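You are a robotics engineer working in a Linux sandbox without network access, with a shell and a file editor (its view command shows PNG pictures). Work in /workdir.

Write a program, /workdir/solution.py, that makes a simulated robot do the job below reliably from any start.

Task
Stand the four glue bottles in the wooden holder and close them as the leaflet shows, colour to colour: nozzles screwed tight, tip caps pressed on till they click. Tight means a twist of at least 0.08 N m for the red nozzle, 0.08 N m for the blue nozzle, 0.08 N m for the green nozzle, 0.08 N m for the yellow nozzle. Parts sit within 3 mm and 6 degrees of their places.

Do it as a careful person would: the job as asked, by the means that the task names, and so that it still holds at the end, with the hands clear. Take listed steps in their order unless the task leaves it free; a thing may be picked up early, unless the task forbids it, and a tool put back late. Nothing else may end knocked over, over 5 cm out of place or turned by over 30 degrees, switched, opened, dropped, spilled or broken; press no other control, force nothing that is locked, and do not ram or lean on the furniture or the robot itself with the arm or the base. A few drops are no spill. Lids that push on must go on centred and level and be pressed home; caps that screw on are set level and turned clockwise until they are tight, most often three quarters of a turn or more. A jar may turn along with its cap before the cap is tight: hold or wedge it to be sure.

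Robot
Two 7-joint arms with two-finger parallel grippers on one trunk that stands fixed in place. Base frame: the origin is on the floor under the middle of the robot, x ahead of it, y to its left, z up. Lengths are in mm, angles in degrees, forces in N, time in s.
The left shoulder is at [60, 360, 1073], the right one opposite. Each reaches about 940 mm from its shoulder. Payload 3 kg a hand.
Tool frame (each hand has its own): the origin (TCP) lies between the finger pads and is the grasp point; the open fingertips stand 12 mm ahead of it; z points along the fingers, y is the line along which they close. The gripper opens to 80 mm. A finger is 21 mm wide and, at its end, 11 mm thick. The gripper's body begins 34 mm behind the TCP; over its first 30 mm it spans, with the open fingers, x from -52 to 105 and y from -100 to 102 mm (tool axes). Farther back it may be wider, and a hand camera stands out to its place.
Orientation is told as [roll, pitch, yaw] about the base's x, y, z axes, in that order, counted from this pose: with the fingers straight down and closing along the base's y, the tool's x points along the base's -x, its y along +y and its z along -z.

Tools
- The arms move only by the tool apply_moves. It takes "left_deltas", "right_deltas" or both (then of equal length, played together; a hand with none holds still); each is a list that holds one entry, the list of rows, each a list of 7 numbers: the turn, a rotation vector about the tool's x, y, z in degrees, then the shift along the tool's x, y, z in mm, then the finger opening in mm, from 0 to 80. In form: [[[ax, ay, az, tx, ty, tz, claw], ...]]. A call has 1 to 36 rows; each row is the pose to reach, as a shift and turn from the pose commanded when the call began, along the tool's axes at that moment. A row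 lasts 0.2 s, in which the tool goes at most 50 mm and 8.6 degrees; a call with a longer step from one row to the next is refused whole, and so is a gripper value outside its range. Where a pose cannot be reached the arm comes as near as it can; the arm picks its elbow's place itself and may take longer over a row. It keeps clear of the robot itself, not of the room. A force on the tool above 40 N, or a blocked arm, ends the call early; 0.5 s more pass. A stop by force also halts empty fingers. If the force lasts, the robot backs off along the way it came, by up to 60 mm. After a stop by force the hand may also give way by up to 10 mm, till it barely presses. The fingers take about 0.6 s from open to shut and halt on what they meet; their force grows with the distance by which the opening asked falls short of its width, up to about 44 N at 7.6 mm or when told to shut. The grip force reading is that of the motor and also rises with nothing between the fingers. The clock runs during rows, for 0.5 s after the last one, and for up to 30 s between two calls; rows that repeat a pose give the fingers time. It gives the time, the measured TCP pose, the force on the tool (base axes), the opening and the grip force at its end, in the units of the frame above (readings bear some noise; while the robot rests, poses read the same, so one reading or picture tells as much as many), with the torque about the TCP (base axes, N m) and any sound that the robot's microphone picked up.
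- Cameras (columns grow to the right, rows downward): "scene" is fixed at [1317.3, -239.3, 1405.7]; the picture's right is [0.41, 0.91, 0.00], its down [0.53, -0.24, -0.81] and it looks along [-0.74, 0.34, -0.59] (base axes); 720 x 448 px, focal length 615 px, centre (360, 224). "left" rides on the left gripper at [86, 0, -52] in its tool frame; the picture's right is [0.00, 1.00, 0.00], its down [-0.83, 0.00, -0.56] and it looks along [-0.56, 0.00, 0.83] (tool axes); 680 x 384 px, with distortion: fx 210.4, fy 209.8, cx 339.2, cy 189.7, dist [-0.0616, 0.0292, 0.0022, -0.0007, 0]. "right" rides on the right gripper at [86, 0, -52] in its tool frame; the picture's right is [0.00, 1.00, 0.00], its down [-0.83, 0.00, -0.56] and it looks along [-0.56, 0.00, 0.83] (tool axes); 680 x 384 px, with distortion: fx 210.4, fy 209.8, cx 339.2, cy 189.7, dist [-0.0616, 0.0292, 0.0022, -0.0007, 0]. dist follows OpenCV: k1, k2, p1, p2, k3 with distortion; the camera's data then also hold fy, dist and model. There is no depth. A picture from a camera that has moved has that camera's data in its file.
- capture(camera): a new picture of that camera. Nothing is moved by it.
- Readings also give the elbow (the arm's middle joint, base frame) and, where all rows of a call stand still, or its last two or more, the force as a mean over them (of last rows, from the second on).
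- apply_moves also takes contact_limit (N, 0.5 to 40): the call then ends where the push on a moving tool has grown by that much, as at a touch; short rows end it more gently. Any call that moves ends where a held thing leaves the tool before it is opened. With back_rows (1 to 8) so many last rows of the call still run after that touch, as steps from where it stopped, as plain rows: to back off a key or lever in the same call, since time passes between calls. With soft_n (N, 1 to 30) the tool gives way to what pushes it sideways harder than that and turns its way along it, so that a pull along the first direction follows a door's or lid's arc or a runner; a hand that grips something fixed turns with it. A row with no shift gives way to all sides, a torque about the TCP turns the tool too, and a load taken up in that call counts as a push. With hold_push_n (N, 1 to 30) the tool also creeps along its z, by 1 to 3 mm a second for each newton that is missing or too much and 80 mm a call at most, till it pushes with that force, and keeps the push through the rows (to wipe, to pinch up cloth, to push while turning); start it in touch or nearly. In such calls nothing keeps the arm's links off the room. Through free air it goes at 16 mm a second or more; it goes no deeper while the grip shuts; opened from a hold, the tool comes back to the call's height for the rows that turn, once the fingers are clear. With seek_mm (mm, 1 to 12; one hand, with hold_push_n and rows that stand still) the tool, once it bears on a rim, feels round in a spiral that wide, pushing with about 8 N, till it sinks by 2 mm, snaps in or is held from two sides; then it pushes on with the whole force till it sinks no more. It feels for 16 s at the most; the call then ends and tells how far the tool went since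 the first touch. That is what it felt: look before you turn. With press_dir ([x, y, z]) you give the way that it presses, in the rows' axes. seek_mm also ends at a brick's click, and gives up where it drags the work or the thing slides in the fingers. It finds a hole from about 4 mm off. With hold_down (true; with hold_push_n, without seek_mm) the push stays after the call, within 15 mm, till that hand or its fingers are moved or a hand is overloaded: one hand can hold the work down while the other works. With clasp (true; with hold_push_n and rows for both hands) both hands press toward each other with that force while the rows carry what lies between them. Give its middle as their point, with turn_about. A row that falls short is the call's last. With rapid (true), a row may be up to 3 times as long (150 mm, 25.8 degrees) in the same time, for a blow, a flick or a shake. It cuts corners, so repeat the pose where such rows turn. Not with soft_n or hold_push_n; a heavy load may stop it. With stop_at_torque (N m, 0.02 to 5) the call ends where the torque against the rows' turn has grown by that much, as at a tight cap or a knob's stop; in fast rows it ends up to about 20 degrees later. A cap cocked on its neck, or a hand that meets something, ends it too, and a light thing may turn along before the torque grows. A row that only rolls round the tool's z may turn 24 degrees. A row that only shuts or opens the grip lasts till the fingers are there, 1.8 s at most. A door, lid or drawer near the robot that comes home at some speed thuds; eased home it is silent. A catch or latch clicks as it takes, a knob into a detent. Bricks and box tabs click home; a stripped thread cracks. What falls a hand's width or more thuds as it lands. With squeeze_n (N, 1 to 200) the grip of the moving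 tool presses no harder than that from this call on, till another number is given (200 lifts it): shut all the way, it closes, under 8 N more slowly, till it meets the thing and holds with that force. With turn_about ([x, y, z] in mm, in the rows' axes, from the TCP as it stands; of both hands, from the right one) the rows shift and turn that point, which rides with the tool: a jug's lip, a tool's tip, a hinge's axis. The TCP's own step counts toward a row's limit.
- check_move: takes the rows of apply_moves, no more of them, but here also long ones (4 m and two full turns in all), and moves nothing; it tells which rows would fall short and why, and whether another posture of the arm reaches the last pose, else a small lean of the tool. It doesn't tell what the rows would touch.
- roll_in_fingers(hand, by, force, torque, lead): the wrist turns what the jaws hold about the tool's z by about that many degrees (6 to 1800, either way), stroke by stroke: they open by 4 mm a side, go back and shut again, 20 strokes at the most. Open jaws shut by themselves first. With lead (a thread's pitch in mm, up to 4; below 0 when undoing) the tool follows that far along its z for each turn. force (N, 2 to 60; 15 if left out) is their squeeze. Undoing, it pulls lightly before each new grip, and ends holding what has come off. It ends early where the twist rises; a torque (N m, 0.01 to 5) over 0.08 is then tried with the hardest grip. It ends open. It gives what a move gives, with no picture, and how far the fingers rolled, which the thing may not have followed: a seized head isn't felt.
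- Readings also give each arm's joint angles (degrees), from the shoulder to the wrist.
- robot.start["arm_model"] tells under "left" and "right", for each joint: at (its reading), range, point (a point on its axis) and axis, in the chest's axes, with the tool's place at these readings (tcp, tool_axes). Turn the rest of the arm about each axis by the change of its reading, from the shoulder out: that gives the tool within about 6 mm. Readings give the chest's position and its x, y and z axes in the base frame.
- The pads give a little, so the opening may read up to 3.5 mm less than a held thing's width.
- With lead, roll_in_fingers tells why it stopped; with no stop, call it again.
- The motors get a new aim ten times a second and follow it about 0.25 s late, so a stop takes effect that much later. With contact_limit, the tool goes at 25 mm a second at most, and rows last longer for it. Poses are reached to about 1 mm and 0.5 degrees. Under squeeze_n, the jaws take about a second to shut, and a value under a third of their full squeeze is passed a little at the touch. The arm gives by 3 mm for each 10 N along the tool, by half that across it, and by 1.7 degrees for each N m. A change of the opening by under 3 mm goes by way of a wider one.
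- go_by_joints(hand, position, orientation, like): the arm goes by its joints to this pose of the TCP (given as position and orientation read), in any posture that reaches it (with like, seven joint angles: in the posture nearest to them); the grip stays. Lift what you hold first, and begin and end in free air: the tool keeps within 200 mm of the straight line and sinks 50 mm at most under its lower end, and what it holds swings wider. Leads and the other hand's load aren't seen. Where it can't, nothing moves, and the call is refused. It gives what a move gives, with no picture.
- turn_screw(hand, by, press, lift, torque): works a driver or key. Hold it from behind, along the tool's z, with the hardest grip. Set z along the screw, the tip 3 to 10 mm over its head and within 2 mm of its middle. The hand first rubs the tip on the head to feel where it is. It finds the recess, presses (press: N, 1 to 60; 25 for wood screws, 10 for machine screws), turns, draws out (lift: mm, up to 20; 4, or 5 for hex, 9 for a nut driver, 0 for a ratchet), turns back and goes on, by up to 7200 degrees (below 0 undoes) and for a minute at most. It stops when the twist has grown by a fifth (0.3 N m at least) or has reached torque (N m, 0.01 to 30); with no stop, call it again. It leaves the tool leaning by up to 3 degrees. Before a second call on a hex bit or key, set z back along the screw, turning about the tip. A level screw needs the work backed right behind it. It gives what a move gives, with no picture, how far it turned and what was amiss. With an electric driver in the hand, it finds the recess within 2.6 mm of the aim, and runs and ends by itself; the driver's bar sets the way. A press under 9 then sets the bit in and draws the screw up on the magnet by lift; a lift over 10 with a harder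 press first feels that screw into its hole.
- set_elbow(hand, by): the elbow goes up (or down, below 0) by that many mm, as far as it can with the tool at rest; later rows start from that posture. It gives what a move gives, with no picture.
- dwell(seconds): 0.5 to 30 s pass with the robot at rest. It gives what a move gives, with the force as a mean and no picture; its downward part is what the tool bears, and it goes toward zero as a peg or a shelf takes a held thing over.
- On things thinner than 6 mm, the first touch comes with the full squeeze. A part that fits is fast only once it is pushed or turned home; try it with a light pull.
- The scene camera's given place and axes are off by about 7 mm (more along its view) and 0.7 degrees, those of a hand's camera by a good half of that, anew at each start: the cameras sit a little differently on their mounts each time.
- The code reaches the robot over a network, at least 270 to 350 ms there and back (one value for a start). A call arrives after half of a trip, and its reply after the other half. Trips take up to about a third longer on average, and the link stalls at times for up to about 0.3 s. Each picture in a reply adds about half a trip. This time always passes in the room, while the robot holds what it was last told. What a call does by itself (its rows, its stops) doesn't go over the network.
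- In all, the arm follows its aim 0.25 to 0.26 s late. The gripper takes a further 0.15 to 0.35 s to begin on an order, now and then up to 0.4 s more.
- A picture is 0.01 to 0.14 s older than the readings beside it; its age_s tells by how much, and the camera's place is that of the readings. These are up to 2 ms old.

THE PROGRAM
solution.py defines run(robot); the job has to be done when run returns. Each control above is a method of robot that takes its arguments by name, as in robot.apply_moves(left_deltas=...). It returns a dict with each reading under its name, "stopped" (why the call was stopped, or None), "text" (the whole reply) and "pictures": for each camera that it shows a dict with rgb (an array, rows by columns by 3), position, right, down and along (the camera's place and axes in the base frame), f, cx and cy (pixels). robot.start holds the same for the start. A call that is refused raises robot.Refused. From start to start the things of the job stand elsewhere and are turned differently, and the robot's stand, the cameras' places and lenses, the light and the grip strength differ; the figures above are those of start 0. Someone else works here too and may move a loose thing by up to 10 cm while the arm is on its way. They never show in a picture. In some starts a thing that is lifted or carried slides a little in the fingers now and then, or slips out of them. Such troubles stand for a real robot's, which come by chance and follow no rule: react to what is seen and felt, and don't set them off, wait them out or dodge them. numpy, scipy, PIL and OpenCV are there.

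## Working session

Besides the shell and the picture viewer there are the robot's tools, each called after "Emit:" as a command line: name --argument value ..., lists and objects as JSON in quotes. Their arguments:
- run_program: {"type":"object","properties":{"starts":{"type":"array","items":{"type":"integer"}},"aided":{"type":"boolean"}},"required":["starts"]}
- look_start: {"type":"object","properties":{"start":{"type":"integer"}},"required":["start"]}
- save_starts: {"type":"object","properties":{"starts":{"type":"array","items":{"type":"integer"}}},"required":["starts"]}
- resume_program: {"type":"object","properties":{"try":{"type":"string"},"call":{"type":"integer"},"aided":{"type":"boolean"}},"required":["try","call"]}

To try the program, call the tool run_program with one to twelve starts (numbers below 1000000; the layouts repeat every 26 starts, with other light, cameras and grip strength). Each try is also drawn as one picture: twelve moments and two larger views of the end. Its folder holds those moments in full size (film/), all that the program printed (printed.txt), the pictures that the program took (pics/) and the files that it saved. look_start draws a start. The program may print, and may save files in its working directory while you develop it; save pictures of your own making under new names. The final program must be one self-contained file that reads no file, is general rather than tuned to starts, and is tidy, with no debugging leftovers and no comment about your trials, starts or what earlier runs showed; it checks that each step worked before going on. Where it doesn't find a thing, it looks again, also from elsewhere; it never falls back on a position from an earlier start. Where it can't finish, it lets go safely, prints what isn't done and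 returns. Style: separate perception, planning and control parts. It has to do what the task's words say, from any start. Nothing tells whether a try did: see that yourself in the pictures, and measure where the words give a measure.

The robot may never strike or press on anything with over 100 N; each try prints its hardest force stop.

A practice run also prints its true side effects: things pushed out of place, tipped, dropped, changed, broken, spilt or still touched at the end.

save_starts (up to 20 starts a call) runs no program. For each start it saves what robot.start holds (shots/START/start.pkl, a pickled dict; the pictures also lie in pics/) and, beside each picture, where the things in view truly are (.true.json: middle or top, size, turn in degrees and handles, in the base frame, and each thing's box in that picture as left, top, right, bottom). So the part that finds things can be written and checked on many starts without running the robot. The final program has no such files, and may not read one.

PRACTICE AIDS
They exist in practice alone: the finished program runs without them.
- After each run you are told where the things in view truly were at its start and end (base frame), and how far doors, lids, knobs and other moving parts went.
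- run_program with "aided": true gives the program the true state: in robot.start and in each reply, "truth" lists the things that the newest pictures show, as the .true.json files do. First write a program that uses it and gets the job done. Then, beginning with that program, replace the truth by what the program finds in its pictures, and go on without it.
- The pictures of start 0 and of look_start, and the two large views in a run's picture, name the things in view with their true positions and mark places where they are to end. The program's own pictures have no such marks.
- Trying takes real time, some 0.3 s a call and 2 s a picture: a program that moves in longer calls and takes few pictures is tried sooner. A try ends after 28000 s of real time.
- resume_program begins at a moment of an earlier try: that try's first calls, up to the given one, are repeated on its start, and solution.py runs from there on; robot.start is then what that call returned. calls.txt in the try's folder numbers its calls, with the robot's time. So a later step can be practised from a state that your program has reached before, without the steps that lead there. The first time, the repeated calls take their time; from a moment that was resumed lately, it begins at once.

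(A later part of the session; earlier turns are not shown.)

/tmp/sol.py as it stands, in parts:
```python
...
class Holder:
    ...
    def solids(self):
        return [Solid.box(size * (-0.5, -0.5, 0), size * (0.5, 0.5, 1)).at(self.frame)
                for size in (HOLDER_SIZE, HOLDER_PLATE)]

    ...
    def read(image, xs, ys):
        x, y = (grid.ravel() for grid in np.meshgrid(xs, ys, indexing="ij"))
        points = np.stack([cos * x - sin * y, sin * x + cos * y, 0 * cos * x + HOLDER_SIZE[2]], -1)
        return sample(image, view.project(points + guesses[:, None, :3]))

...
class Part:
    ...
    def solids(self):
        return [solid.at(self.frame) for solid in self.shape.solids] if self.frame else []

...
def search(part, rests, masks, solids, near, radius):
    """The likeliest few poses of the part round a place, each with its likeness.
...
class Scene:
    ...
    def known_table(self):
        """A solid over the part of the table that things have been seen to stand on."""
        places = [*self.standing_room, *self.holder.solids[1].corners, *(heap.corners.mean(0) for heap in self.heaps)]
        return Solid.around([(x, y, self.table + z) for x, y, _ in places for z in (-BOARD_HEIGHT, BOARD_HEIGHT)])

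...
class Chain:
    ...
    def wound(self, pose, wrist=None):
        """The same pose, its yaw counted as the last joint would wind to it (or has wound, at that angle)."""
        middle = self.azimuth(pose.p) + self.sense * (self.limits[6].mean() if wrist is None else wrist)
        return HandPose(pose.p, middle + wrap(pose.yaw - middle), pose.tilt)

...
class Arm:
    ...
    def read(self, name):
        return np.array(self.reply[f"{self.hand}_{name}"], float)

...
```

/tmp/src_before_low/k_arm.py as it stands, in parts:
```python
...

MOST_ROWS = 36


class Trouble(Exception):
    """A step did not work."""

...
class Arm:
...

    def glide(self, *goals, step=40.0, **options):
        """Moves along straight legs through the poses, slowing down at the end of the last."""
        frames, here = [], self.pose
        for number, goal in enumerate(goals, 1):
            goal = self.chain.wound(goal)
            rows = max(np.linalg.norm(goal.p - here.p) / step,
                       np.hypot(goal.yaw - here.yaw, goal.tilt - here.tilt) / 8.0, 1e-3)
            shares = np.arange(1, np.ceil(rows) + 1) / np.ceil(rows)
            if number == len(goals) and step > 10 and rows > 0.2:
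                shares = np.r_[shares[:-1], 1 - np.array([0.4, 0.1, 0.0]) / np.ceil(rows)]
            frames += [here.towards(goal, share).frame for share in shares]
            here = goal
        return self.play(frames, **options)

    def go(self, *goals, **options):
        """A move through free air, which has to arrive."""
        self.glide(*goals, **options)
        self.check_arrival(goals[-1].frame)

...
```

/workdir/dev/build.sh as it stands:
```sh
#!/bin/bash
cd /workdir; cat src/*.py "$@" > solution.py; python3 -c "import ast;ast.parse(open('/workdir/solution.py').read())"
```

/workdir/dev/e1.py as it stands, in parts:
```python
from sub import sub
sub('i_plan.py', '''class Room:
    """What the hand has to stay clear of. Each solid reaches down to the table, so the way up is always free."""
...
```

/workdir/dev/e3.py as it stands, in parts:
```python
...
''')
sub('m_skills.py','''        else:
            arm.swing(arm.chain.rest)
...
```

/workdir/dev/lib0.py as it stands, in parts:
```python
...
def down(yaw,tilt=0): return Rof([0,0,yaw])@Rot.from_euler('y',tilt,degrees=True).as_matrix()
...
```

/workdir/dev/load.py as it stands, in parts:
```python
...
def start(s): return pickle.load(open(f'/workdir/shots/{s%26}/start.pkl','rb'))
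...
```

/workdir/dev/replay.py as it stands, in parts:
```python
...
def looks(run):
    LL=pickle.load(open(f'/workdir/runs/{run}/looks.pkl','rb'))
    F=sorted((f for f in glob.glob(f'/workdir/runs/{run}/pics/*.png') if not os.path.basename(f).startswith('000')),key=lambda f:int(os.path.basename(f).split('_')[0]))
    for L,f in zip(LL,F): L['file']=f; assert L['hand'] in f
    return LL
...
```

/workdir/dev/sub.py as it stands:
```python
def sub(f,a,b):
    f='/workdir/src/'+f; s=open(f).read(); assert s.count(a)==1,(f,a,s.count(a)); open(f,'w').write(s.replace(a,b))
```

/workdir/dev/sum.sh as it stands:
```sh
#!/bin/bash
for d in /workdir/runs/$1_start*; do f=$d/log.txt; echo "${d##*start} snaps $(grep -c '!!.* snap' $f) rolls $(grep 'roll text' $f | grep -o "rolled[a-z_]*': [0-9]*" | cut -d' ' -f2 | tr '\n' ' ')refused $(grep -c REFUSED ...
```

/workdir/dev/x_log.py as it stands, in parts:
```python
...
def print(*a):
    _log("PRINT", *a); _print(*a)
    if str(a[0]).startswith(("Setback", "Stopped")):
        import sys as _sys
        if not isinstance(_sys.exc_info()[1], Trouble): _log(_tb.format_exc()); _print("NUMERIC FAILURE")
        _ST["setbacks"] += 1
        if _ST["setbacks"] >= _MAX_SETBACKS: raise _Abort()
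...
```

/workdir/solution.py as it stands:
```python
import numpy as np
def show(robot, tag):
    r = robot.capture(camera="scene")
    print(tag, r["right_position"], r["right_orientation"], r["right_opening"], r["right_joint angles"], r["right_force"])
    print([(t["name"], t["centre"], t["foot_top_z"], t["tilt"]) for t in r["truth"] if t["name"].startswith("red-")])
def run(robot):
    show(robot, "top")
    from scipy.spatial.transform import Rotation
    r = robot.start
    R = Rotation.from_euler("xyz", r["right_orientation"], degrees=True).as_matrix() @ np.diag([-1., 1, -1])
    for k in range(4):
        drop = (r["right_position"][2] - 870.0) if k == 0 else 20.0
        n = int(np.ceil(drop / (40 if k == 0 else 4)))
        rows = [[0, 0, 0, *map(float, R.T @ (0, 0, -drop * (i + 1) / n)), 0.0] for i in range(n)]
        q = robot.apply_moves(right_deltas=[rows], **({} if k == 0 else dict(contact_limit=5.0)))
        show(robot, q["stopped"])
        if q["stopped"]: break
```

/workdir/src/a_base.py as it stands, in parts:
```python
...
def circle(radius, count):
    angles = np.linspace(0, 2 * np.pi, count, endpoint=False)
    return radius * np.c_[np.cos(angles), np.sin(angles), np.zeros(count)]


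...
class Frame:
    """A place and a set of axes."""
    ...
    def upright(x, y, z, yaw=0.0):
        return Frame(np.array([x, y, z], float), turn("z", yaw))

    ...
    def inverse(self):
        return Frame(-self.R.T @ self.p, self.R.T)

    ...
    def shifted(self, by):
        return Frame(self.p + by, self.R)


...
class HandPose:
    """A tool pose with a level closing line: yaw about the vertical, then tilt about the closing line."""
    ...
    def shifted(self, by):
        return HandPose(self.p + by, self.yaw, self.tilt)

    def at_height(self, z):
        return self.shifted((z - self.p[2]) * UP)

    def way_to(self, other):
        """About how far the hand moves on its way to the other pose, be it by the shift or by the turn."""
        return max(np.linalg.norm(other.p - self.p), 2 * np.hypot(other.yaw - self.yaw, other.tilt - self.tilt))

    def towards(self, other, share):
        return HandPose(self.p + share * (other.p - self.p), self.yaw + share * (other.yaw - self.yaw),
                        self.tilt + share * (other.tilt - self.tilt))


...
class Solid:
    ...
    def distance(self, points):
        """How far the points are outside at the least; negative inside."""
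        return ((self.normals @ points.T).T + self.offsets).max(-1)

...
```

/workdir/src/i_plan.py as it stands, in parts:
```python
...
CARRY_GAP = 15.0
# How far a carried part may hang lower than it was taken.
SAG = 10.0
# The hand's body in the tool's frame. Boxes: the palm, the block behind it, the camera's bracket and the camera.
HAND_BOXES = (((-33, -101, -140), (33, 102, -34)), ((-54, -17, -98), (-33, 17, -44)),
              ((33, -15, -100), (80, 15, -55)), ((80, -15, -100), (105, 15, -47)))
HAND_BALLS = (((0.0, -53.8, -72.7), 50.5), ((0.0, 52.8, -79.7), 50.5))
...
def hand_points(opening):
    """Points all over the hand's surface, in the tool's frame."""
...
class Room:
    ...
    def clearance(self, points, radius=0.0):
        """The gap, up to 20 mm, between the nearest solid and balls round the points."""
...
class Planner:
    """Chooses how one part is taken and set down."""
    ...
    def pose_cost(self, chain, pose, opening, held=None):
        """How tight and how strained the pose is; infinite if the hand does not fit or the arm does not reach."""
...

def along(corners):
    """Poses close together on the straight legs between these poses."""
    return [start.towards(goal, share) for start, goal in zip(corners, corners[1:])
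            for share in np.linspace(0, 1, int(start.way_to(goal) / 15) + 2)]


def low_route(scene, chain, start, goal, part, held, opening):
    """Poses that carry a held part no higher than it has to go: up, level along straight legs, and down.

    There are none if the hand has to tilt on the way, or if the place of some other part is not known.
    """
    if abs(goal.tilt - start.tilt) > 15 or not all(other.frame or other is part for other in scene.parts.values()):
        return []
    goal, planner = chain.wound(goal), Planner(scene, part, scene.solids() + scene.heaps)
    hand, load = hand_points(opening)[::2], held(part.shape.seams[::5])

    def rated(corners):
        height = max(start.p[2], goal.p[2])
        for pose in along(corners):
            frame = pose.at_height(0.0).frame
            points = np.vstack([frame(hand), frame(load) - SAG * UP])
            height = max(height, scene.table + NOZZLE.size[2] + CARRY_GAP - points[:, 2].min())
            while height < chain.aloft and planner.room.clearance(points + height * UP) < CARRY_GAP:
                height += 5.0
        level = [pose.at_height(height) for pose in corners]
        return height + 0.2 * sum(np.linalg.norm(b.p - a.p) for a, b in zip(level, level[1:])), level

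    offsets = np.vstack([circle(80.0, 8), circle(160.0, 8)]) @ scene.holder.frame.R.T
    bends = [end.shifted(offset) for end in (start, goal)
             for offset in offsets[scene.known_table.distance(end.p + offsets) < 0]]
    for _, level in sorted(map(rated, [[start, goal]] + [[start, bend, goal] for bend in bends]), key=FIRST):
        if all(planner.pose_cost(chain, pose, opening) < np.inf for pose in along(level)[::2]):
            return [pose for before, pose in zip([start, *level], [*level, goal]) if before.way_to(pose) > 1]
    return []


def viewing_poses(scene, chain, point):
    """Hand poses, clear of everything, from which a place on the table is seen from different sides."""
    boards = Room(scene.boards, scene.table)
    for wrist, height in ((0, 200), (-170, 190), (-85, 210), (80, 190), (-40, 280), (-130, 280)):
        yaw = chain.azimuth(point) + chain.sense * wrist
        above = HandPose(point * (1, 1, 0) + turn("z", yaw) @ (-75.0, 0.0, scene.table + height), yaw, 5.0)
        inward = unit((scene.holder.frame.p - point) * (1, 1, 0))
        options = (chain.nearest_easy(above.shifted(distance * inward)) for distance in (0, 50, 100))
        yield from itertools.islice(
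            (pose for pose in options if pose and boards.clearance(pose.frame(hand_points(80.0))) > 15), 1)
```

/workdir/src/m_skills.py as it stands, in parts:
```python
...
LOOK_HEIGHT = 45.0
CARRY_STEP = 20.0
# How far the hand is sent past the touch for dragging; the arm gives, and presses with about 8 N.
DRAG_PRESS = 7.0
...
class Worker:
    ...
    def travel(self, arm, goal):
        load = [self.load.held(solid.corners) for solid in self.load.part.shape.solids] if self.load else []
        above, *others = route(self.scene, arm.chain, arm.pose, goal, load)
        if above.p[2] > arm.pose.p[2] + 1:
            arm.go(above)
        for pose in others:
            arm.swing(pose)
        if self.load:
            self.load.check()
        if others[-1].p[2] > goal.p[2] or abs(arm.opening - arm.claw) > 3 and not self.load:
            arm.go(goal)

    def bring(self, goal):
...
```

```bash
cd /workdir; dev/build.sh; grep -H '!!.*\(passed its limit\|blocked\)' runs/*/log.txt | sed 's/runs\///; s/\/log.txt//; s/  */ /g' | cut -c1-170; echo; python3 - <<'E'
import glob,re
for f in sorted(glob.glob('/workdir/runs/0[2-4]*/log.txt')):
    L=open(f).read().split('\n'); o=[]
    for i,l in enumerate(L):
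        m=re.search(r'took (\w+ bottle) M (\S+) \w+ GH\[\s*\S+\s+\S+\s+([\d.]+)\s*\]\S*t(-?[\d.]+)w(\d+) seat F\S*.*l([\d.]+)$',l)
        if m and float(m.group(3))<800:
            res='ok'; d=''
            for k in L[i+1:i+40]:
                h=re.search(r'in_hand \w+ bottle F\[([^\]]*)\]\S+ -> F\[([^\]]*)\]',k)
                if h and not d:
                    import numpy as np
                    a,b=(np.array(x.split(),float) for x in h.groups()); d='h%.0f>%.0f'%(np.linalg.norm(a),np.linalg.norm(b))
                if 'PRINT Setback' in k: res=k.split('Setback: ')[1][:60] if 'did not arrive' not in k else k.split('hand): ')[-1][:40]; break
                if '> assemble' in k or '> grip' in k or '> seek' in k: break
            o.append(f"w{m.group(5)}{'L' if float(m.group(6))>45 else ''} {d} {res}")
    if o: print(f.split('/')[3],o)
E
```

```text
023_start21:#226 !! apply_moves t 626.6 None stopped in row 5 (right hand): the force on the tool passed its limit at 44 N (the readings are from after the stop); the com
023_start21:#229 !! apply_moves t 632.8 None stopped in row 5 (right hand): the force on the tool passed its limit at 40 N (the readings are from after the stop); the com
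024_start13:#369 !! apply_moves t 863.9 None stopped in row 3 (right hand): the force on the tool passed its limit at 40 N (the readings are from after the stop); the com
024_start13:#373 !! apply_moves t 871.8 None stopped in row 3 (right hand): the force on the tool passed its limit at 40 N (the readings are from after the stop); the com
024_start13:#378 !! apply_moves t 880.3 None stopped in row 3 (right hand): the force on the tool passed its limit at 40 N (the readings are from after the stop); the com
024_start13:#383 !! apply_moves t 888.1 None stopped in row 3 (right hand): the force on the tool passed its limit at 40 N (the readings are from after the stop); the com
027_start56:#162 !! apply_moves t 362.4 None stopped in row 13 (left hand): the arm was blocked (forearm on something outside); the commanded pose is now the measured one
030_start22:#410 !! apply_moves t 874.1 None stopped in row 5 (right hand): the force on the tool passed its limit at 58 N (the readings are from after the stop); the com
034_start72:#2 !! go_by_joints t 5.6 None stopped (left hand): the force on the tool passed its limit at 40 N (the readings are from after the stop); the commanded pose i
034_start72:#3 !! go_by_joints t 6.9 thud, thud, thud, thud stopped (left hand): the force on the tool passed its limit at 43 N (the readings are from after the stop); th
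043_start0:#134 !! apply_moves t 376.7 thud stopped in row 6 (right hand): the force on the tool passed its limit at 48 N (the readings are from after the stop); the comm

027_start44 ['w57 h74>79 ok']
043_start0 ['w57  the force on the tool passed its limit a', 'w57 h75>75 ok', 'w57L h52>52 ok', 'w57 h52>52 ok']
043_start16 ['w57L h53>53 ok', 'w57 h52>53 ok', 'w30  the green bottle is not where it was seen.', 'w30 h75>76 ok']
043_start20 ['w57 h74>74 ok']
043_start23 ['w57L  the green bottle is not where it was seen.', 'w57L h24>24 ok', 'w57 h51>51 ok']
043_start7 ['w57 h74>74 ok']
```

```bash
cd /workdir/dev; python3 - <<'E'
from sub import sub
import re
s=open('/workdir/src/i_plan.py').read()
a=s.index('def along(corners):'); b=s.index('def viewing_poses(')
new='''def along(corners):
    """Poses close together on the straight legs between these poses."""
    return [start.towards(goal, share) for start, goal in zip(corners, corners[1:])
            for share in np.linspace(0, 1, int(start.way_to(goal) / 15) + 2)]


def level_ways(scene, start, goal):
    """The ways, shortest first, that lead over the table with a bend near the start, the goal, both or neither."""
    offsets = np.vstack([circle(80.0, 8), circle(160.0, 8)]) @ scene.holder.frame.R.T
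    bends = [[[]] + [[end.shifted(offset)] for offset in offsets[scene.known_table.distance(end.p + offsets) < 0]]
             for end in (start, goal)]
    ways = [[start, *leaving, *arriving, goal] for leaving, arriving in itertools.product(*bends)]
    return sorted(((np.linalg.norm(np.diff([pose.p[:2] for pose in way], axis=0), axis=1).sum(), way) for way in ways),
                  key=FIRST)


def low_route(scene, chain, start, goal, part, held, opening):
    """Poses that carry a held part no higher than it has to go: up, level along straight legs, and down.

    There are none if the hand has to tilt on the way, or if the place of some other part is not known.
    """
    if abs(goal.tilt - start.tilt) > 15 or not all(other.frame or other is part for other in scene.parts.values()):
        return []
    goal, planner = chain.wound(goal), Planner(scene, part, scene.solids() + scene.heaps)
    hand, load = hand_points(opening)[::2], held(part.shape.seams[::5])

    @lru_cache(maxsize=None)
    def least_height(*leg):
        height = max(start.p[2], goal.p[2])
        for pose in along(leg):
            frame = pose.at_height(0.0).frame
            points = np.vstack([frame(hand), frame(load) - SAG * UP])
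            height = max(height, scene.table + NOZZLE.size[2] + CARRY_GAP - points[:, 2].min())
            while height < chain.aloft and planner.room.clearance(points + height * UP) < CARRY_GAP:
                height += 5.0
        return height

    best, poses = np.inf, []
    for length, way in level_ways(scene, start, goal):
        heights = itertools.accumulate(map(least_height, way, way[1:]), max)
        if all(height + DETOUR_COST * length < best for height in heights):
            height = max(map(least_height, way, way[1:]))
            level = [pose.at_height(height) for pose in way]
            if all(planner.pose_cost(chain, pose, opening) < np.inf for pose in along(level)[::2]):
                best, poses = height + DETOUR_COST * length, [start, *level, goal]
    return [pose for before, pose in zip(poses, poses[1:]) if before.way_to(pose) > 1]


'''
open('/workdir/src/i_plan.py','w').write(s[:a]+new+s[b:])
sub('i_plan.py','''SAG = 10.0
''','''SAG = 10.0
# How much higher a part is rather carried than taken a millimetre farther round.
DETOUR_COST = 0.2
''')
sub('m_skills.py','''        if others[-1].p[2] > goal.p[2] or abs(arm.opening - arm.claw) > 3 and not self.load:
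            arm.go(goal)
''','''        if others[-1].p[2] > goal.p[2] or abs(arm.opening - arm.claw) > 3 and not self.load:
            arm.go(goal, step=CARRY_STEP if self.load else FREE_STEP)
''')
sub('k_arm.py','''MOST_ROWS = 36
''','''MOST_ROWS = 36
# How far a row goes with an empty hand and with a load.
FREE_STEP = 40.0
CARRY_STEP = 20.0
''')
sub('k_arm.py','step=40.0, **options','step=FREE_STEP, **options')
sub('m_skills.py','''CARRY_STEP = 20.0
''','')
E
timeout 560 python3 p25.py 1 4 9 12 15 16 18 21 22 23 24 25 | sed -E 's/ [nt]1[46][0-9]\/[0-9]+\/[0-9]\/y[0-9]+//g'
```

```text
1 b64/139/3/y0 b64/323/5/y144 b64/156/3/y19 b139/170/3/y8 max 1.3s
4 A n64/352/4/y15 b64/120/3/y75 b64/153/3/y86 b64/456/5/y210 b64/383/4/y3 max 10.4s
9 b64/218/4/y57 b134/216/4/y21 b64/161/4/y35 b64/222/3/y87 max 1.4s
12 b64/386/5/y41 b64/220/4/y57 b64/200/3/y53 b64/131/3/y10 max 0.6s
15 b104/226/4/y41 b64/143/4/y107 b64/111/3/y87 b64/348/4/y29 max 0.7s
16 b64/190/3/y5 b64/116/3/y58 b64/197/3/y92 b139/308/5/y226 max 3.6s
18 b64/178/3/y108 b64/167/4/y62 b64/164/3/y39 b64/382/5/y33 max 0.5s
21 A t59/236/4/y30 b64/211/3/y36 b114/166/3/y56 b64/182/3/y121 b64/209/4/y19 max 0.7s
22 b64/89/3/y92 b64/149/3/y115 b64/174/3/y41 b64/169/3/y6 max 0.5s
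23 b64/338/4/y9 b64/122/4/y13 b64/148/3/y63 b64/382/5/y50 max 0.9s
24 b64/122/3/y7 b64/215/4/y100 b64/124/3/y33 b64/163/3/y42 max 0.6s
25 A n64/112/3/y75 b64/156/3/y38 b64/221/3/y2 b64/129/3/y118 b139/300/3/y110 max 2.3s
```

```bash
cd /workdir; dev/build.sh dev/x_log.py; awk 'length>120' src/*.py | wc -l; python3 -m pyflakes /tmp/sol.py 2>&1 | head -3
```

```text
0
python3.13: No module named pyflakes
```

Emit:
run_program --starts '[127,129,130,131,132,134,139,142,146,148]'

```text
start 127: the program ran to its end; ended at 900 s after 327 calls; force stops 0; side effects: none; picture: runs/045_start127/film.png
truly, at the start (base frame, mm): red-labelled glue bottle middle [599.0, 249.0, 793.0], turned -99.0 degrees; blue-labelled glue bottle middle [392.0, 186.0, 793.0], turned -103.0 degrees; green-labelled glue bottle middle [645.0, 131.0, 793.0], turned 27.0 degrees; yellow-labelled glue bottle middle [283.0, 142.0, 793.0], turned 40.0 degrees; red nozzle middle [370.0, 16.0, 757.0], turned -62.0 degrees; red tip cap middle [475.0, 25.0, 752.0], turned -22.0 degrees; blue nozzle middle [661.0, -31.0, 757.0], turned -121.0 degrees; blue tip cap middle [354.0, 245.0, 752.0], turned -141.0 degrees; green nozzle middle [499.0, 194.0, 757.0], turned -112.0 degrees; green tip cap middle [554.0, 211.0, 752.0], turned -165.0 degrees; yellow nozzle middle [579.0, 12.0, 757.0], turned 87.0 degrees; yellow tip cap middle [323.0, 0.0, 752.0], turned -22.0 degrees; glue bottle leaflet middle [462.0, 457.0, 873.0], turned -3.0 degrees; white pouch bundle middle [735.0, -5.0, 748.0], turned 3.0 degrees; pink pouch bundle middle [735.0, 265.0, 748.0], turned 2.0 degrees; yellow pouch bundle middle [735.0, 130.0, 748.0], turned -4.0 degrees
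truly, at the end (base frame, mm): red-labelled glue bottle middle [369.0, 109.0, 801.0], turned -89.0 degrees; blue-labelled glue bottle middle [433.0, 109.0, 801.0], turned -88.0 degrees; green-labelled glue bottle middle [497.0, 110.0, 801.0], turned 92.0 degrees; yellow-labelled glue bottle middle [561.0, 110.0, 801.0], turned 91.0 degrees; red nozzle middle [369.0, 109.0, 861.0], turned -45.0 degrees; red tip cap middle [369.0, 109.0, 871.0], turned -6.0 degrees; blue nozzle middle [433.0, 109.0, 861.0], turned -135.0 degrees; blue tip cap middle [433.0, 109.0, 871.0], turned -140.0 degrees; green nozzle middle [497.0, 110.0, 861.0], turned -124.0 degrees; green tip cap middle [497.0, 110.0, 871.0], turned -138.0 degrees; yellow nozzle middle [561.0, 110.0, 861.0], turned 88.0 degrees; yellow tip cap middle [561.0, 110.0, 871.0], turned -35.0 degrees
All four bottles stand closed in the holder.

start 129: the program ran to its end; ended at 872 s after 308 calls; force stops 0; side effects: none; picture: runs/045_start129/film.png
truly, at the start (base frame, mm): red-labelled glue bottle middle [546.0, -96.0, 793.0], turned 128.0 degrees; blue-labelled glue bottle middle [528.0, 270.0, 793.0], turned -92.0 degrees; green-labelled glue bottle middle [682.0, 186.0, 793.0], turned 28.0 degrees; yellow-labelled glue bottle middle [451.0, 190.0, 793.0], turned -20.0 degrees; red nozzle middle [791.0, 22.0, 757.0], turned 71.0 degrees; red tip cap middle [745.0, 138.0, 752.0], turned 9.0 degrees; blue nozzle middle [594.0, 238.0, 757.0], turned -87.0 degrees; blue tip cap middle [600.0, -97.0, 752.0], turned 89.0 degrees; green nozzle middle [598.0, -7.0, 757.0], turned 52.0 degrees; green tip cap middle [666.0, -72.0, 752.0], turned -126.0 degrees; yellow nozzle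 middle [426.0, 57.0, 757.0], turned -139.0 degrees; yellow tip cap middle [731.0, -79.0, 752.0], turned 53.0 degrees; glue bottle leaflet middle [655.0, 428.0, 873.0], turned 1.0 degrees; white pouch bundle middle [885.0, -55.0, 748.0], turned 3.0 degrees; yellow pouch bundle middle [885.0, 80.0, 748.0], turned -4.0 degrees
truly, at the end (base frame, mm): red-labelled glue bottle middle [519.0, 60.0, 801.0], turned 91.0 degrees; blue-labelled glue bottle middle [583.0, 60.0, 801.0], turned -89.0 degrees; green-labelled glue bottle middle [647.0, 61.0, 801.0], turned 91.0 degrees; yellow-labelled glue bottle middle [711.0, 60.0, 801.0], turned -89.0 degrees; red nozzle middle [519.0, 60.0, 861.0], turned 117.0 degrees; red tip cap middle [519.0, 60.0, 871.0], turned 10.0 degrees; blue nozzle middle [583.0, 60.0, 861.0], turned -130.0 degrees; blue tip cap middle [583.0, 60.0, 871.0], turned 86.0 degrees; green nozzle middle [647.0, 61.0, 861.0], turned 82.0 degrees; green tip cap middle [647.0, 61.0, 871.0], turned -138.0 degrees; yellow nozzle middle [711.0, 60.0, 861.0], turned -123.0 degrees; yellow tip cap middle [711.0, 60.0, 871.0], turned 71.0 degrees
All four bottles stand closed in the holder.

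start 130: the program ran to its end; ended at 951 s after 319 calls; force stops 0; side effects: none; picture: runs/045_start130/film.png
truly, at the start (base frame, mm): red-labelled glue bottle middle [848.0, -36.0, 793.0], turned -161.0 degrees; blue-labelled glue bottle middle [694.0, 163.0, 793.0], turned -19.0 degrees; green-labelled glue bottle middle [818.0, 171.0, 793.0], turned -178.0 degrees; yellow-labelled glue bottle middle [544.0, 186.0, 793.0], turned -48.0 degrees; red nozzle middle [790.0, 268.0, 757.0], turned 127.0 degrees; red tip cap middle [607.0, -49.0, 752.0], turned 135.0 degrees; blue nozzle middle [507.0, -16.0, 757.0], turned 128.0 degrees; blue tip cap middle [877.0, 101.0, 752.0], turned 20.0 degrees; green nozzle middle [653.0, -45.0, 757.0], turned 170.0 degrees; green tip cap middle [473.0, 55.0, 752.0], turned -75.0 degrees; yellow nozzle middle [676.0, -95.0, 757.0], turned -76.0 degrees; yellow tip cap middle [535.0, -73.0, 752.0], turned -58.0 degrees; glue bottle leaflet middle [753.0, 416.0, 873.0], turned -2.0 degrees
truly, at the end (base frame, mm): red-labelled glue bottle middle [569.0, 60.0, 801.0], turned -89.0 degrees; blue-labelled glue bottle middle [633.0, 60.0, 801.0], turned -89.0 degrees; green-labelled glue bottle middle [696.0, 60.0, 801.0], turned 91.0 degrees; yellow-labelled glue bottle middle [761.0, 60.0, 801.0], turned -90.0 degrees; red nozzle middle [569.0, 60.0, 861.0], turned 83.0 degrees; red tip cap middle [569.0, 60.0, 871.0], turned 136.0 degrees; blue nozzle middle [633.0, 60.0, 861.0], turned 114.0 degrees; blue tip cap middle [633.0, 60.0, 871.0], turned -109.0 degrees; green nozzle middle [696.0, 60.0, 861.0], turned 155.0 degrees; green tip cap middle [696.0, 60.0, 871.0], turned -70.0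 degrees; yellow nozzle middle [761.0, 60.0, 861.0], turned -61.0 degrees; yellow tip cap middle [761.0, 60.0, 871.0], turned -71.0 degrees
All four bottles stand closed in the holder.

start 131: the program ran to its end; ended at 873 s after 313 calls; force stops 0; side effects: none; picture: runs/045_start131/film.png
truly, at the start (base frame, mm): red-labelled glue bottle middle [687.0, 166.0, 793.0], turned -135.0 degrees; blue-labelled glue bottle middle [594.0, 179.0, 793.0], turned -99.0 degrees; green-labelled glue bottle middle [835.0, -45.0, 793.0], turned -116.0 degrees; yellow-labelled glue bottle middle [727.0, 101.0, 793.0], turned -127.0 degrees; red nozzle middle [494.0, 9.0, 757.0], turned 152.0 degrees; red tip cap middle [485.0, -57.0, 752.0], turned 173.0 degrees; blue nozzle middle [711.0, -211.0, 757.0], turned 1.0 degrees; blue tip cap middle [580.0, -72.0, 752.0], turned 122.0 degrees; green nozzle middle [637.0, 226.0, 757.0], turned 128.0 degrees; green tip cap middle [625.0, -134.0, 752.0], turned 170.0 degrees; yellow nozzle middle [777.0, 14.0, 757.0], turned 84.0 degrees; yellow tip cap middle [562.0, -162.0, 752.0], turned -50.0 degrees; white pouch bundle middle [764.0, -276.0, 748.0], turned -42.0 degrees; glue bottle leaflet middle [943.0, 231.0, 873.0], turned -44.0 degrees; yellow pouch bundle middle [859.0, -180.0, 748.0], turned -49.0 degrees
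truly, at the end (base frame, mm): red-labelled glue bottle middle [585.0, 64.0, 801.0], turned -135.0 degrees; blue-labelled glue bottle middle [631.0, 19.0, 801.0], turned 46.0 degrees; green-labelled glue bottle middle [676.0, -26.0, 801.0], turned -135.0 degrees; yellow-labelled glue bottle middle [722.0, -72.0, 801.0], turned -135.0 degrees; red nozzle middle [585.0, 64.0, 861.0], turned 153.0 degrees; red tip cap middle [585.0, 64.0, 871.0], turned 157.0 degrees; blue nozzle middle [631.0, 19.0, 861.0], turned 1.0 degrees; blue tip cap middle [631.0, 19.0, 871.0], turned 121.0 degrees; green nozzle middle [676.0, -26.0, 861.0], turned 130.0 degrees; green tip cap middle [676.0, -26.0, 871.0], turned 168.0 degrees; yellow nozzle middle [722.0, -72.0, 861.0], turned 114.0 degrees; yellow tip cap middle [722.0, -72.0, 871.0], turned -34.0 degrees
All four bottles stand closed in the holder.

start 132: the program ran to its end; ended at 880 s after 318 calls; force stops 0; side effects: none; picture: runs/045_start132/film.png
truly, at the start (base frame, mm): red-labelled glue bottle middle [738.0, 17.0, 793.0], turned -38.0 degrees; blue-labelled glue bottle middle [630.0, 45.0, 793.0], turned -47.0 degrees; green-labelled glue bottle middle [636.0, -275.0, 793.0], turned -176.0 degrees; yellow-labelled glue bottle middle [571.0, 112.0, 793.0], turned -164.0 degrees; red nozzle middle [784.0, -120.0, 757.0], turned -179.0 degrees; red tip cap middle [692.0, -6.0, 752.0], turned 9.0 degrees; blue nozzle middle [491.0, -132.0, 757.0], turned -124.0 degrees; blue tip cap middle [503.0, -220.0, 752.0], turned -162.0 degrees; green nozzle middle [401.0, -115.0, 757.0], turned -39.0 degrees; green tip cap middle [493.0, 84.0, 752.0], turned 21.0 degrees; yellow nozzle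 middle [424.0, -162.0, 757.0], turned -26.0 degrees; yellow tip cap middle [574.0, -241.0, 752.0], turned -107.0 degrees; glue bottle leaflet middle [841.0, 164.0, 873.0], turned -50.0 degrees; white pouch bundle middle [693.0, -346.0, 748.0], turned -42.0 degrees; yellow pouch bundle middle [788.0, -251.0, 748.0], turned -49.0 degrees
truly, at the end (base frame, mm): red-labelled glue bottle middle [515.0, -6.0, 801.0], turned -135.0 degrees; blue-labelled glue bottle middle [561.0, -51.0, 801.0], turned 46.0 degrees; green-labelled glue bottle middle [605.0, -97.0, 801.0], turned -135.0 degrees; yellow-labelled glue bottle middle [651.0, -142.0, 801.0], turned -136.0 degrees; red nozzle middle [515.0, -6.0, 861.0], turned -179.0 degrees; red tip cap middle [515.0, -6.0, 871.0], turned -5.0 degrees; blue nozzle middle [561.0, -51.0, 861.0], turned -107.0 degrees; blue tip cap middle [561.0, -51.0, 871.0], turned -158.0 degrees; green nozzle middle [605.0, -97.0, 861.0], turned -39.0 degrees; green tip cap middle [605.0, -97.0, 871.0], turned 21.0 degrees; yellow nozzle middle [651.0, -142.0, 861.0], turned -7.0 degrees; yellow tip cap middle [651.0, -142.0, 871.0], turned -93.0 degrees
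All four bottles stand closed in the holder.

start 134: the program ran to its end; ended at 1036 s after 351 calls; force stops 0; side effects: none; picture: runs/045_start134/film.png
truly, at the start (base frame, mm): red-labelled glue bottle middle [712.0, 98.0, 793.0], turned 150.0 degrees; blue-labelled glue bottle middle [560.0, -117.0, 793.0], turned -41.0 degrees; green-labelled glue bottle middle [908.0, -121.0, 793.0], turned 75.0 degrees; yellow-labelled glue bottle middle [496.0, -11.0, 793.0], turned 42.0 degrees; red nozzle middle [863.0, 51.0, 757.0], turned 39.0 degrees; red tip cap middle [775.0, 3.0, 752.0], turned -35.0 degrees; blue nozzle middle [642.0, -188.0, 757.0], turned -73.0 degrees; blue tip cap middle [499.0, -127.0, 752.0], turned 162.0 degrees; green nozzle middle [786.0, -296.0, 757.0], turned 115.0 degrees; green tip cap middle [803.0, 62.0, 752.0], turned -68.0 degrees; yellow nozzle middle [697.0, -270.0, 757.0], turned 180.0 degrees; yellow tip cap middle [841.0, -225.0, 752.0], turned 33.0 degrees; white pouch bundle middle [834.0, -346.0, 748.0], turned -42.0 degrees; yellow pouch bundle middle [930.0, -251.0, 748.0], turned -49.0 degrees
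truly, at the end (base frame, mm): red-labelled glue bottle middle [657.0, -6.0, 801.0], turned -134.0 degrees; blue-labelled glue bottle middle [702.0, -52.0, 801.0], turned 46.0 degrees; green-labelled glue bottle middle [748.0, -98.0, 801.0], turned -135.0 degrees; yellow-labelled glue bottle middle [793.0, -142.0, 801.0], turned 45.0 degrees; red nozzle middle [657.0, -6.0, 861.0], turned 61.0 degrees; red tip cap middle [657.0, -6.0, 871.0], turned -34.0 degrees; blue nozzle middle [702.0, -52.0, 861.0], turned -109.0 degrees; blue tip cap middle [702.0, -52.0, 871.0], turned 147.0 degrees; green nozzle middle [748.0, -98.0, 861.0], turned 116.0 degrees; green tip cap middle [748.0, -98.0, 871.0], turned -54.0 degrees; yellow nozzle middle [793.0, -143.0, 861.0], turned 180.0 degrees; yellow tip cap middle [793.0, -143.0, 871.0], turned 33.0 degrees
Setback: the hand met something over the red tip cap.
All four bottles stand closed in the holder.

start 139: the program ran to its end; ended at 889 s after 307 calls; force stops 0; side effects: none; picture: runs/045_start139/film.png
truly, at the start (base frame, mm): red-labelled glue bottle middle [656.0, 175.0, 793.0], turned 147.0 degrees; blue-labelled glue bottle middle [454.0, 228.0, 793.0], turned 69.0 degrees; green-labelled glue bottle middle [572.0, 157.0, 793.0], turned 125.0 degrees; yellow-labelled glue bottle middle [621.0, 260.0, 793.0], turned 177.0 degrees; red nozzle middle [439.0, -8.0, 757.0], turned -105.0 degrees; red tip cap middle [669.0, -40.0, 752.0], turned 177.0 degrees; blue nozzle middle [718.0, -71.0, 757.0], turned 139.0 degrees; blue tip cap middle [653.0, -89.0, 752.0], turned 106.0 degrees; green nozzle middle [812.0, -71.0, 757.0], turned 58.0 degrees; green tip cap middle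 [488.0, -94.0, 752.0], turned -133.0 degrees; yellow nozzle middle [539.0, 271.0, 757.0], turned -76.0 degrees; yellow tip cap middle [492.0, -13.0, 752.0], turned 94.0 degrees; glue bottle leaflet middle [611.0, 420.0, 873.0], turned 2.0 degrees; pink pouch bundle middle [885.0, 215.0, 748.0], turned 2.0 degrees
truly, at the end (base frame, mm): red-labelled glue bottle middle [519.0, 60.0, 801.0], turned 91.0 degrees; blue-labelled glue bottle middle [583.0, 60.0, 801.0], turned 89.0 degrees; green-labelled glue bottle middle [647.0, 60.0, 801.0], turned 89.0 degrees; yellow-labelled glue bottle middle [711.0, 60.0, 801.0], turned 91.0 degrees; red nozzle middle [519.0, 60.0, 861.0], turned -104.0 degrees; red tip cap middle [519.0, 60.0, 871.0], turned 177.0 degrees; blue nozzle middle [583.0, 60.0, 861.0], turned 168.0 degrees; blue tip cap middle [583.0, 60.0, 871.0], turned 109.0 degrees; green nozzle middle [647.0, 60.0, 861.0], turned 72.0 degrees; green tip cap middle [647.0, 60.0, 871.0], turned -132.0 degrees; yellow nozzle middle [711.0, 60.0, 861.0], turned -90.0 degrees; yellow tip cap middle [711.0, 60.0, 871.0], turned 95.0 degrees
All four bottles stand closed in the holder.

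start 142: the program ran to its end; ended at 840 s after 299 calls; force stops 0; side effects: none; picture: runs/045_start142/film.png
truly, at the start (base frame, mm): red-labelled glue bottle middle [845.0, 259.0, 793.0], turned 49.0 degrees; blue-labelled glue bottle middle [505.0, 196.0, 793.0], turned 33.0 degrees; green-labelled glue bottle middle [686.0, 263.0, 793.0], turned -37.0 degrees; yellow-labelled glue bottle middle [829.0, 177.0, 793.0], turned 100.0 degrees; red nozzle middle [833.0, -37.0, 757.0], turned -10.0 degrees; red tip cap middle [723.0, 150.0, 752.0], turned 102.0 degrees; blue nozzle middle [561.0, -125.0, 757.0], turned 122.0 degrees; blue tip cap middle [618.0, -115.0, 752.0], turned 141.0 degrees; green nozzle middle [536.0, -70.0, 757.0], turned -23.0 degrees; green tip cap middle [681.0, -116.0, 752.0], turned 92.0 degrees; yellow nozzle middle [616.0, 264.0, 757.0], turned 39.0 degrees; yellow tip cap middle [742.0, -107.0, 752.0], turned 25.0 degrees; glue bottle leaflet middle [740.0, 417.0, 873.0], turned 0.0 degrees
truly, at the end (base frame, mm): red-labelled glue bottle middle [569.0, 60.0, 801.0], turned 91.0 degrees; blue-labelled glue bottle middle [633.0, 60.0, 801.0], turned 90.0 degrees; green-labelled glue bottle middle [696.0, 60.0, 801.0], turned -89.0 degrees; yellow-labelled glue bottle middle [762.0, 59.0, 801.0], turned 90.0 degrees; red nozzle middle [569.0, 60.0, 861.0], turned 20.0 degrees; red tip cap middle [569.0, 60.0, 871.0], turned 107.0 degrees; blue nozzle middle [633.0, 60.0, 861.0], turned 138.0 degrees; blue tip cap middle [633.0, 60.0, 871.0], turned 142.0 degrees; green nozzle middle [696.0, 60.0, 861.0], turned -22.0 degrees; green tip cap middle [696.0, 60.0, 871.0], turned 92.0 degrees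; yellow nozzle middle [762.0, 59.0, 861.0], turned 26.0 degrees; yellow tip cap middle [762.0, 59.0, 871.0], turned 54.0 degrees
All four bottles stand closed in the holder.

start 146: the program ran to its end; ended at 891 s after 326 calls; force stops 0; side effects: none; picture: runs/045_start146/film.png
truly, at the start (base frame, mm): red-labelled glue bottle middle [718.0, -57.0, 793.0], turned -95.0 degrees; blue-labelled glue bottle middle [733.0, 130.0, 793.0], turned 148.0 degrees; green-labelled glue bottle middle [635.0, 251.0, 793.0], turned -178.0 degrees; yellow-labelled glue bottle middle [854.0, 132.0, 793.0], turned 44.0 degrees; red nozzle middle [510.0, 134.0, 757.0], turned -128.0 degrees; red tip cap middle [647.0, -41.0, 752.0], turned -82.0 degrees; blue nozzle middle [577.0, 145.0, 757.0], turned 166.0 degrees; blue tip cap middle [562.0, -13.0, 752.0], turned 14.0 degrees; green nozzle middle [630.0, -103.0, 757.0], turned -155.0 degrees; green tip cap middle [506.0, -63.0, 752.0], turned -10.0 degrees; yellow nozzle middle [833.0, -28.0, 757.0], turned -85.0 degrees; yellow tip cap middle [702.0, -1.0, 752.0], turned -15.0 degrees; glue bottle leaflet middle [713.0, 401.0, 873.0], turned -2.0 degrees
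truly, at the end (base frame, mm): red-labelled glue bottle middle [569.0, 59.0, 801.0], turned -88.0 degrees; blue-labelled glue bottle middle [633.0, 60.0, 801.0], turned 91.0 degrees; green-labelled glue bottle middle [697.0, 60.0, 801.0], turned -89.0 degrees; yellow-labelled glue bottle middle [761.0, 60.0, 801.0], turned -89.0 degrees; red nozzle middle [569.0, 59.0, 861.0], turned -110.0 degrees; red tip cap middle [569.0, 59.0, 871.0], turned -77.0 degrees; blue nozzle middle [633.0, 60.0, 861.0], turned 152.0 degrees; blue tip cap middle [633.0, 60.0, 871.0], turned 16.0 degrees; green nozzle middle [697.0, 60.0, 861.0], turned -154.0 degrees; green tip cap middle [697.0, 60.0, 871.0], turned 7.0 degrees; yellow nozzle middle [761.0, 60.0, 861.0], turned -68.0 degrees; yellow tip cap middle [761.0, 60.0, 871.0], turned -16.0 degrees
All four bottles stand closed in the holder.

start 148: the program ran to its end; ended at 908 s after 317 calls; force stops 0; side effects: none; picture: runs/045_start148/film.png
truly, at the start (base frame, mm): red-labelled glue bottle middle [584.0, 299.0, 793.0], turned 18.0 degrees; blue-labelled glue bottle middle [451.0, 270.0, 793.0], turned -152.0 degrees; green-labelled glue bottle middle [736.0, 249.0, 793.0], turned 51.0 degrees; yellow-labelled glue bottle middle [382.0, 126.0, 793.0], turned -123.0 degrees; red nozzle middle [468.0, -2.0, 757.0], turned -165.0 degrees; red tip cap middle [674.0, 52.0, 752.0], turned 172.0 degrees; blue nozzle middle [746.0, 326.0, 757.0], turned 157.0 degrees; blue tip cap middle [387.0, -25.0, 752.0], turned 146.0 degrees; green nozzle middle [578.0, -5.0, 757.0], turned -66.0 degrees; green tip cap middle [749.0, 27.0, 752.0], turned -44.0 degrees; yellow nozzle middle [529.0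, 236.0, 757.0], turned -34.0 degrees; yellow tip cap middle [520.0, 80.0, 752.0], turned 134.0 degrees; glue bottle leaflet middle [627.0, 499.0, 873.0], turned -4.0 degrees; white pouch bundle middle [835.0, 45.0, 748.0], turned 3.0 degrees; pink pouch bundle middle [835.0, 315.0, 748.0], turned 2.0 degrees
truly, at the end (base frame, mm): red-labelled glue bottle middle [468.0, 159.0, 801.0], turned -90.0 degrees; blue-labelled glue bottle middle [533.0, 159.0, 801.0], turned -90.0 degrees; green-labelled glue bottle middle [597.0, 160.0, 801.0], turned -89.0 degrees; yellow-labelled glue bottle middle [660.0, 159.0, 801.0], turned -90.0 degrees; red nozzle middle [468.0, 159.0, 861.0], turned -165.0 degrees; red tip cap middle [468.0, 159.0, 871.0], turned 173.0 degrees; blue nozzle middle [533.0, 159.0, 861.0], turned 143.0 degrees; blue tip cap middle [533.0, 159.0, 871.0], turned 145.0 degrees; green nozzle middle [597.0, 160.0, 861.0], turned -64.0 degrees; green tip cap middle [597.0, 160.0, 871.0], turned -44.0 degrees; yellow nozzle middle [660.0, 159.0, 861.0], turned -65.0 degrees; yellow tip cap middle [660.0, 159.0, 871.0], turned 117.0 degrees
All four bottles stand closed in the holder.
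```

```bash
cd /workdir; dev/sum.sh 045; grep -B6 'PRINT Setback' runs/045_start134/log.txt runs/036_start82/log.txt | grep -v refit | sed 's/  */ /g' | cut -d/ -f2- | cut -c1-200; cat dev/replay.py; cd dev; python3 - <<'E'
from replay import *
for run,n,pose in (('041_start108',225,HandPose(np.array([774.2,2.2,763.3]),220,2.5)),):
    L=looks(run); l=[x for x in L if x['n']==n][0]
    pts=pose.frame(hand_points(32.0))
    for name,(p,R,placed) in l['parts'].items():
        sh=[s for s in SHAPES if name.endswith(s.kind)][0]; F=Frame(p,R)
        d=np.min([s.at(F).distance(pts) for s in sh.solids],axis=0); k=d.argmin()
        if d[k]<25: print(name,p,'gap %.1f'%d[k],'hand pt',hand_points(32.0)[k], 'peak in tool',pose.frame.inverse(F((0,0,sh.size[2]))))
    H=Holder(Frame.upright(*l['holder'][0],l['holder'][1]),l['holder'][2])
    d=np.min([s.distance(pts) for s in H.solids],axis=0); k=d.argmin(); print('holder',d[k],hand_points(32.0)[k])
E
```

```text
127 snaps 4 rolls 731 731 726 721 refused 0 pressabove 0 finds 12 aside 0 seeks 0 thud 0 crack 0 other 0
129 snaps 4 rolls 672 731 729 729 refused 0 pressabove 0 finds 13 aside 0 seeks 0 thud 0 crack 0 other 0
130 snaps 4 rolls 731 715 711 711 refused 0 pressabove 0 finds 12 aside 1 seeks 0 thud 0 crack 0 other 0
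131 snaps 4 rolls 731 715 711 711 refused 0 pressabove 0 finds 12 aside 0 seeks 0 thud 0 crack 0 other 0
132 snaps 4 rolls 731 715 711 711 refused 0 pressabove 0 finds 12 aside 0 seeks 0 thud 0 crack 0 other 0
134 snaps 4 rolls 721 736 711 736 refused 0 pressabove 0 finds 13 aside 1 seeks 1 thud 0 crack 0 other 0
139 snaps 4 rolls 731 721 711 711 refused 0 pressabove 0 finds 12 aside 0 seeks 0 thud 0 crack 0 other 0
142 snaps 4 rolls 721 711 711 737 refused 0 pressabove 0 finds 12 aside 0 seeks 0 thud 0 crack 0 other 0
146 snaps 4 rolls 721 721 711 712 refused 0 pressabove 0 finds 13 aside 0 seeks 0 thud 0 crack 0 other 0
148 snaps 4 rolls 721 731 711 721 refused 0 pressabove 0 finds 13 aside 0 seeks 0 thud 0 crack 0 other 0
045_start134/log.txt-#237 look right [774.8 2.8 801.8] q [ 26. 70. 1. 47. -1. 61. -193.]
045_start134/log.txt-#237 > grip right red tip cap GH[774.6 2.5 756. ]y220t2.5w16 t=767.6
045_start134/log.txt-#238 settle H[774.6 2.5 793. ]y220t2.5 1.20 -> None | [774.5 2.7 793.4] F[-0.4 -0.2 0. ] op31.7 gf0.0 
045_start134/log.txt-#239 lower 756.0 3.0 5.0 -> True | [774. 2.5 764.7] F[1.1 0.1 0.6] op31.7 gf0.1 stopped in row 12 
045_start134/log.txt-#239 took red tip cap M 3.7 right GH[774.5 2.8 756. ]y220t2.5w16 seat F[657.3 -6.7 860.9]y47l0.0
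045_start134/log.txt:#239 PRINT Setback: the hand met something over the red tip cap.
--
036_start82/log.txt-#243 look right [775.4 3.1 800.3] q [ 25. 70. 4. 46. -4. 61. -192.]
036_start82/log.txt-#243 > grip right red tip cap GH[774.9 2.5 755.7]y220t2.5w16 t=722.9
036_start82/log.txt-#244 settle H[774.9 2.5 792.7]y220t2.5 1.20 -> None | [775.1 3.3 794.9] F[ 0.3 -0.2 0.1] op32.0 gf0.1 
036_start82/log.txt-#245 lower 755.7 3.0 5.0 -> True | [774.1 2.4 760.8] F[0.1 0.9 0.7] op32.0 gf0.0 stopped in row 13 
036_start82/log.txt-#245 took red tip cap M 4.1 right GH[775.1 2.8 755.7]y220t2.5w16 seat F[656.4 -6.4 859.7]y46l0.0
036_start82/log.txt:#245 PRINT Setback: the hand met something over the red tip cap.
from load import *
def looks(run):
    LL=pickle.load(open(f'/workdir/runs/{run}/looks.pkl','rb'))
    F=sorted((f for f in glob.glob(f'/workdir/runs/{run}/pics/*.png') if not os.path.basename(f).startswith('000')),key=lambda f:int(os.path.basename(f).split('_')[0]))
    for L,f in zip(LL,F): L['file']=f; assert L['hand'] in f
    return LL
def look_view(run,L,mount=None):
    f=L['file']
    p=pic(f); tool=Frame(*L['tool'])
    if mount is None:
        mount=Mount(p,tool); mount.given=Frame(*L['given']); mount.error=Frame.step(L['error'])
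    v=View(p,mount,tool,L['opening']); v.name=L['n']; v.hand=L['hand']; v.truth=L['truth']; return v
def survey_views(run):
    LL=[L for L in looks(run) if L['holder'] is None]; M={}; V=[]
    for L in LL:
        v=look_view(run,L,M.get(L['hand'])); M[L['hand']]=v.mount; V.append(v)
    first=[]
    for c in HANDS:
        p=pic(f'/workdir/runs/{run}/pics/000_{c}.png'); first.append(View(p,M[c],Frame(np.array(p['position'],float),Rotation.from_matrix(np.array([p['right'],p['down'],p['along']]).T).as_matrix())@M[c].given.inverse,80))
    return first+V
def scene_at(run,L):
    S=Scene.__new__(Scene); hp,hy,order=L['holder']; S.holder=H=Holder(Frame.upright(*hp,hy),order); S.table=H.table
    S.parts={(sh,c):Part(sh,c) for sh in SHAPES for c in order}
    for p in S.parts.values():
        if str(p) in L['parts']: a,R,p.placed=L['parts'][str(p)]; p.frame=Frame(a,R); p.done=p.placed
    S.boards=[Solid.around(H.frame([(u,250+z*.6+w,z) for u in (-330,700) for z in (0,400) for w in (0,6)])).down_to(740)]
    S.heaps=[Solid.box((240,-170,0),(300,210,18)).at(H.frame)]
    S.standing_room=[a for a,R,pl in [l for l in looks(run) if l['parts']][0]['parts'].values()]
    return S
class FakeRobot:
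    def __init__(s,n): s.start=start(n)
def full_scene_at(run,n):
    """scene as believed at the look with call number n, with real boards and heaps; and fake arms"""
    L=[l for l in looks(run) if l['n']<=n][-1]; S=scene_at(run,L); fn=f'/tmp/sur_{run}.pkl'
    if not os.path.exists(fn):
        V=survey_views(run); S0=Scene(calibrate(V),V); pickle.dump(([b.corners for b in S0.boards],[b.corners for b in S0.heaps]),open(fn,'wb'))
    S.boards,S.heaps=([Solid.around(c) for c in x] for x in pickle.load(open(fn,'rb')))
    return S,[Arm(FakeRobot(int(run.split('start')[1])),h) for h in HANDS]
red bottle [657.11  -6.1  748.11] gap 14.2 hand pt [-49. -67. -73.] peak in tool [-90.98 -68.9  -94.87]
blue bottle [702.18 -51.73 748.11] gap 4.4 hand pt [-54.   0. -67.] peak in tool [-85.79  -4.98 -94.64]
green bottle [747.1  -97.28 748.11] gap 4.7 hand pt [-50.  53. -71.] peak in tool [-80.67  58.78 -94.42]
yellow bottle [ 791.94 -142.5   748.11] gap 19.0 hand pt [-33. 102. -69.] peak in tool [-75.39 122.25 -94.19]
blue nozzle [701.96 -51.74 844.27] gap 17.4 hand pt [-54.  -8. -98.] peak in tool [ -84.91   -5.12 -118.79]
green nozzle [747.04 -96.97 844.05] gap 16.8 hand pt [-50.  57. -80.] peak in tool [ -79.47   58.51 -118.33]
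red tip cap [774.97   2.79 740.11] gap 7.9 hand pt [  0. -16.  12.] peak in tool [ 1.04  0.04 -1.47]
holder 17.916674825514292 [-33. -66. -34.]
```

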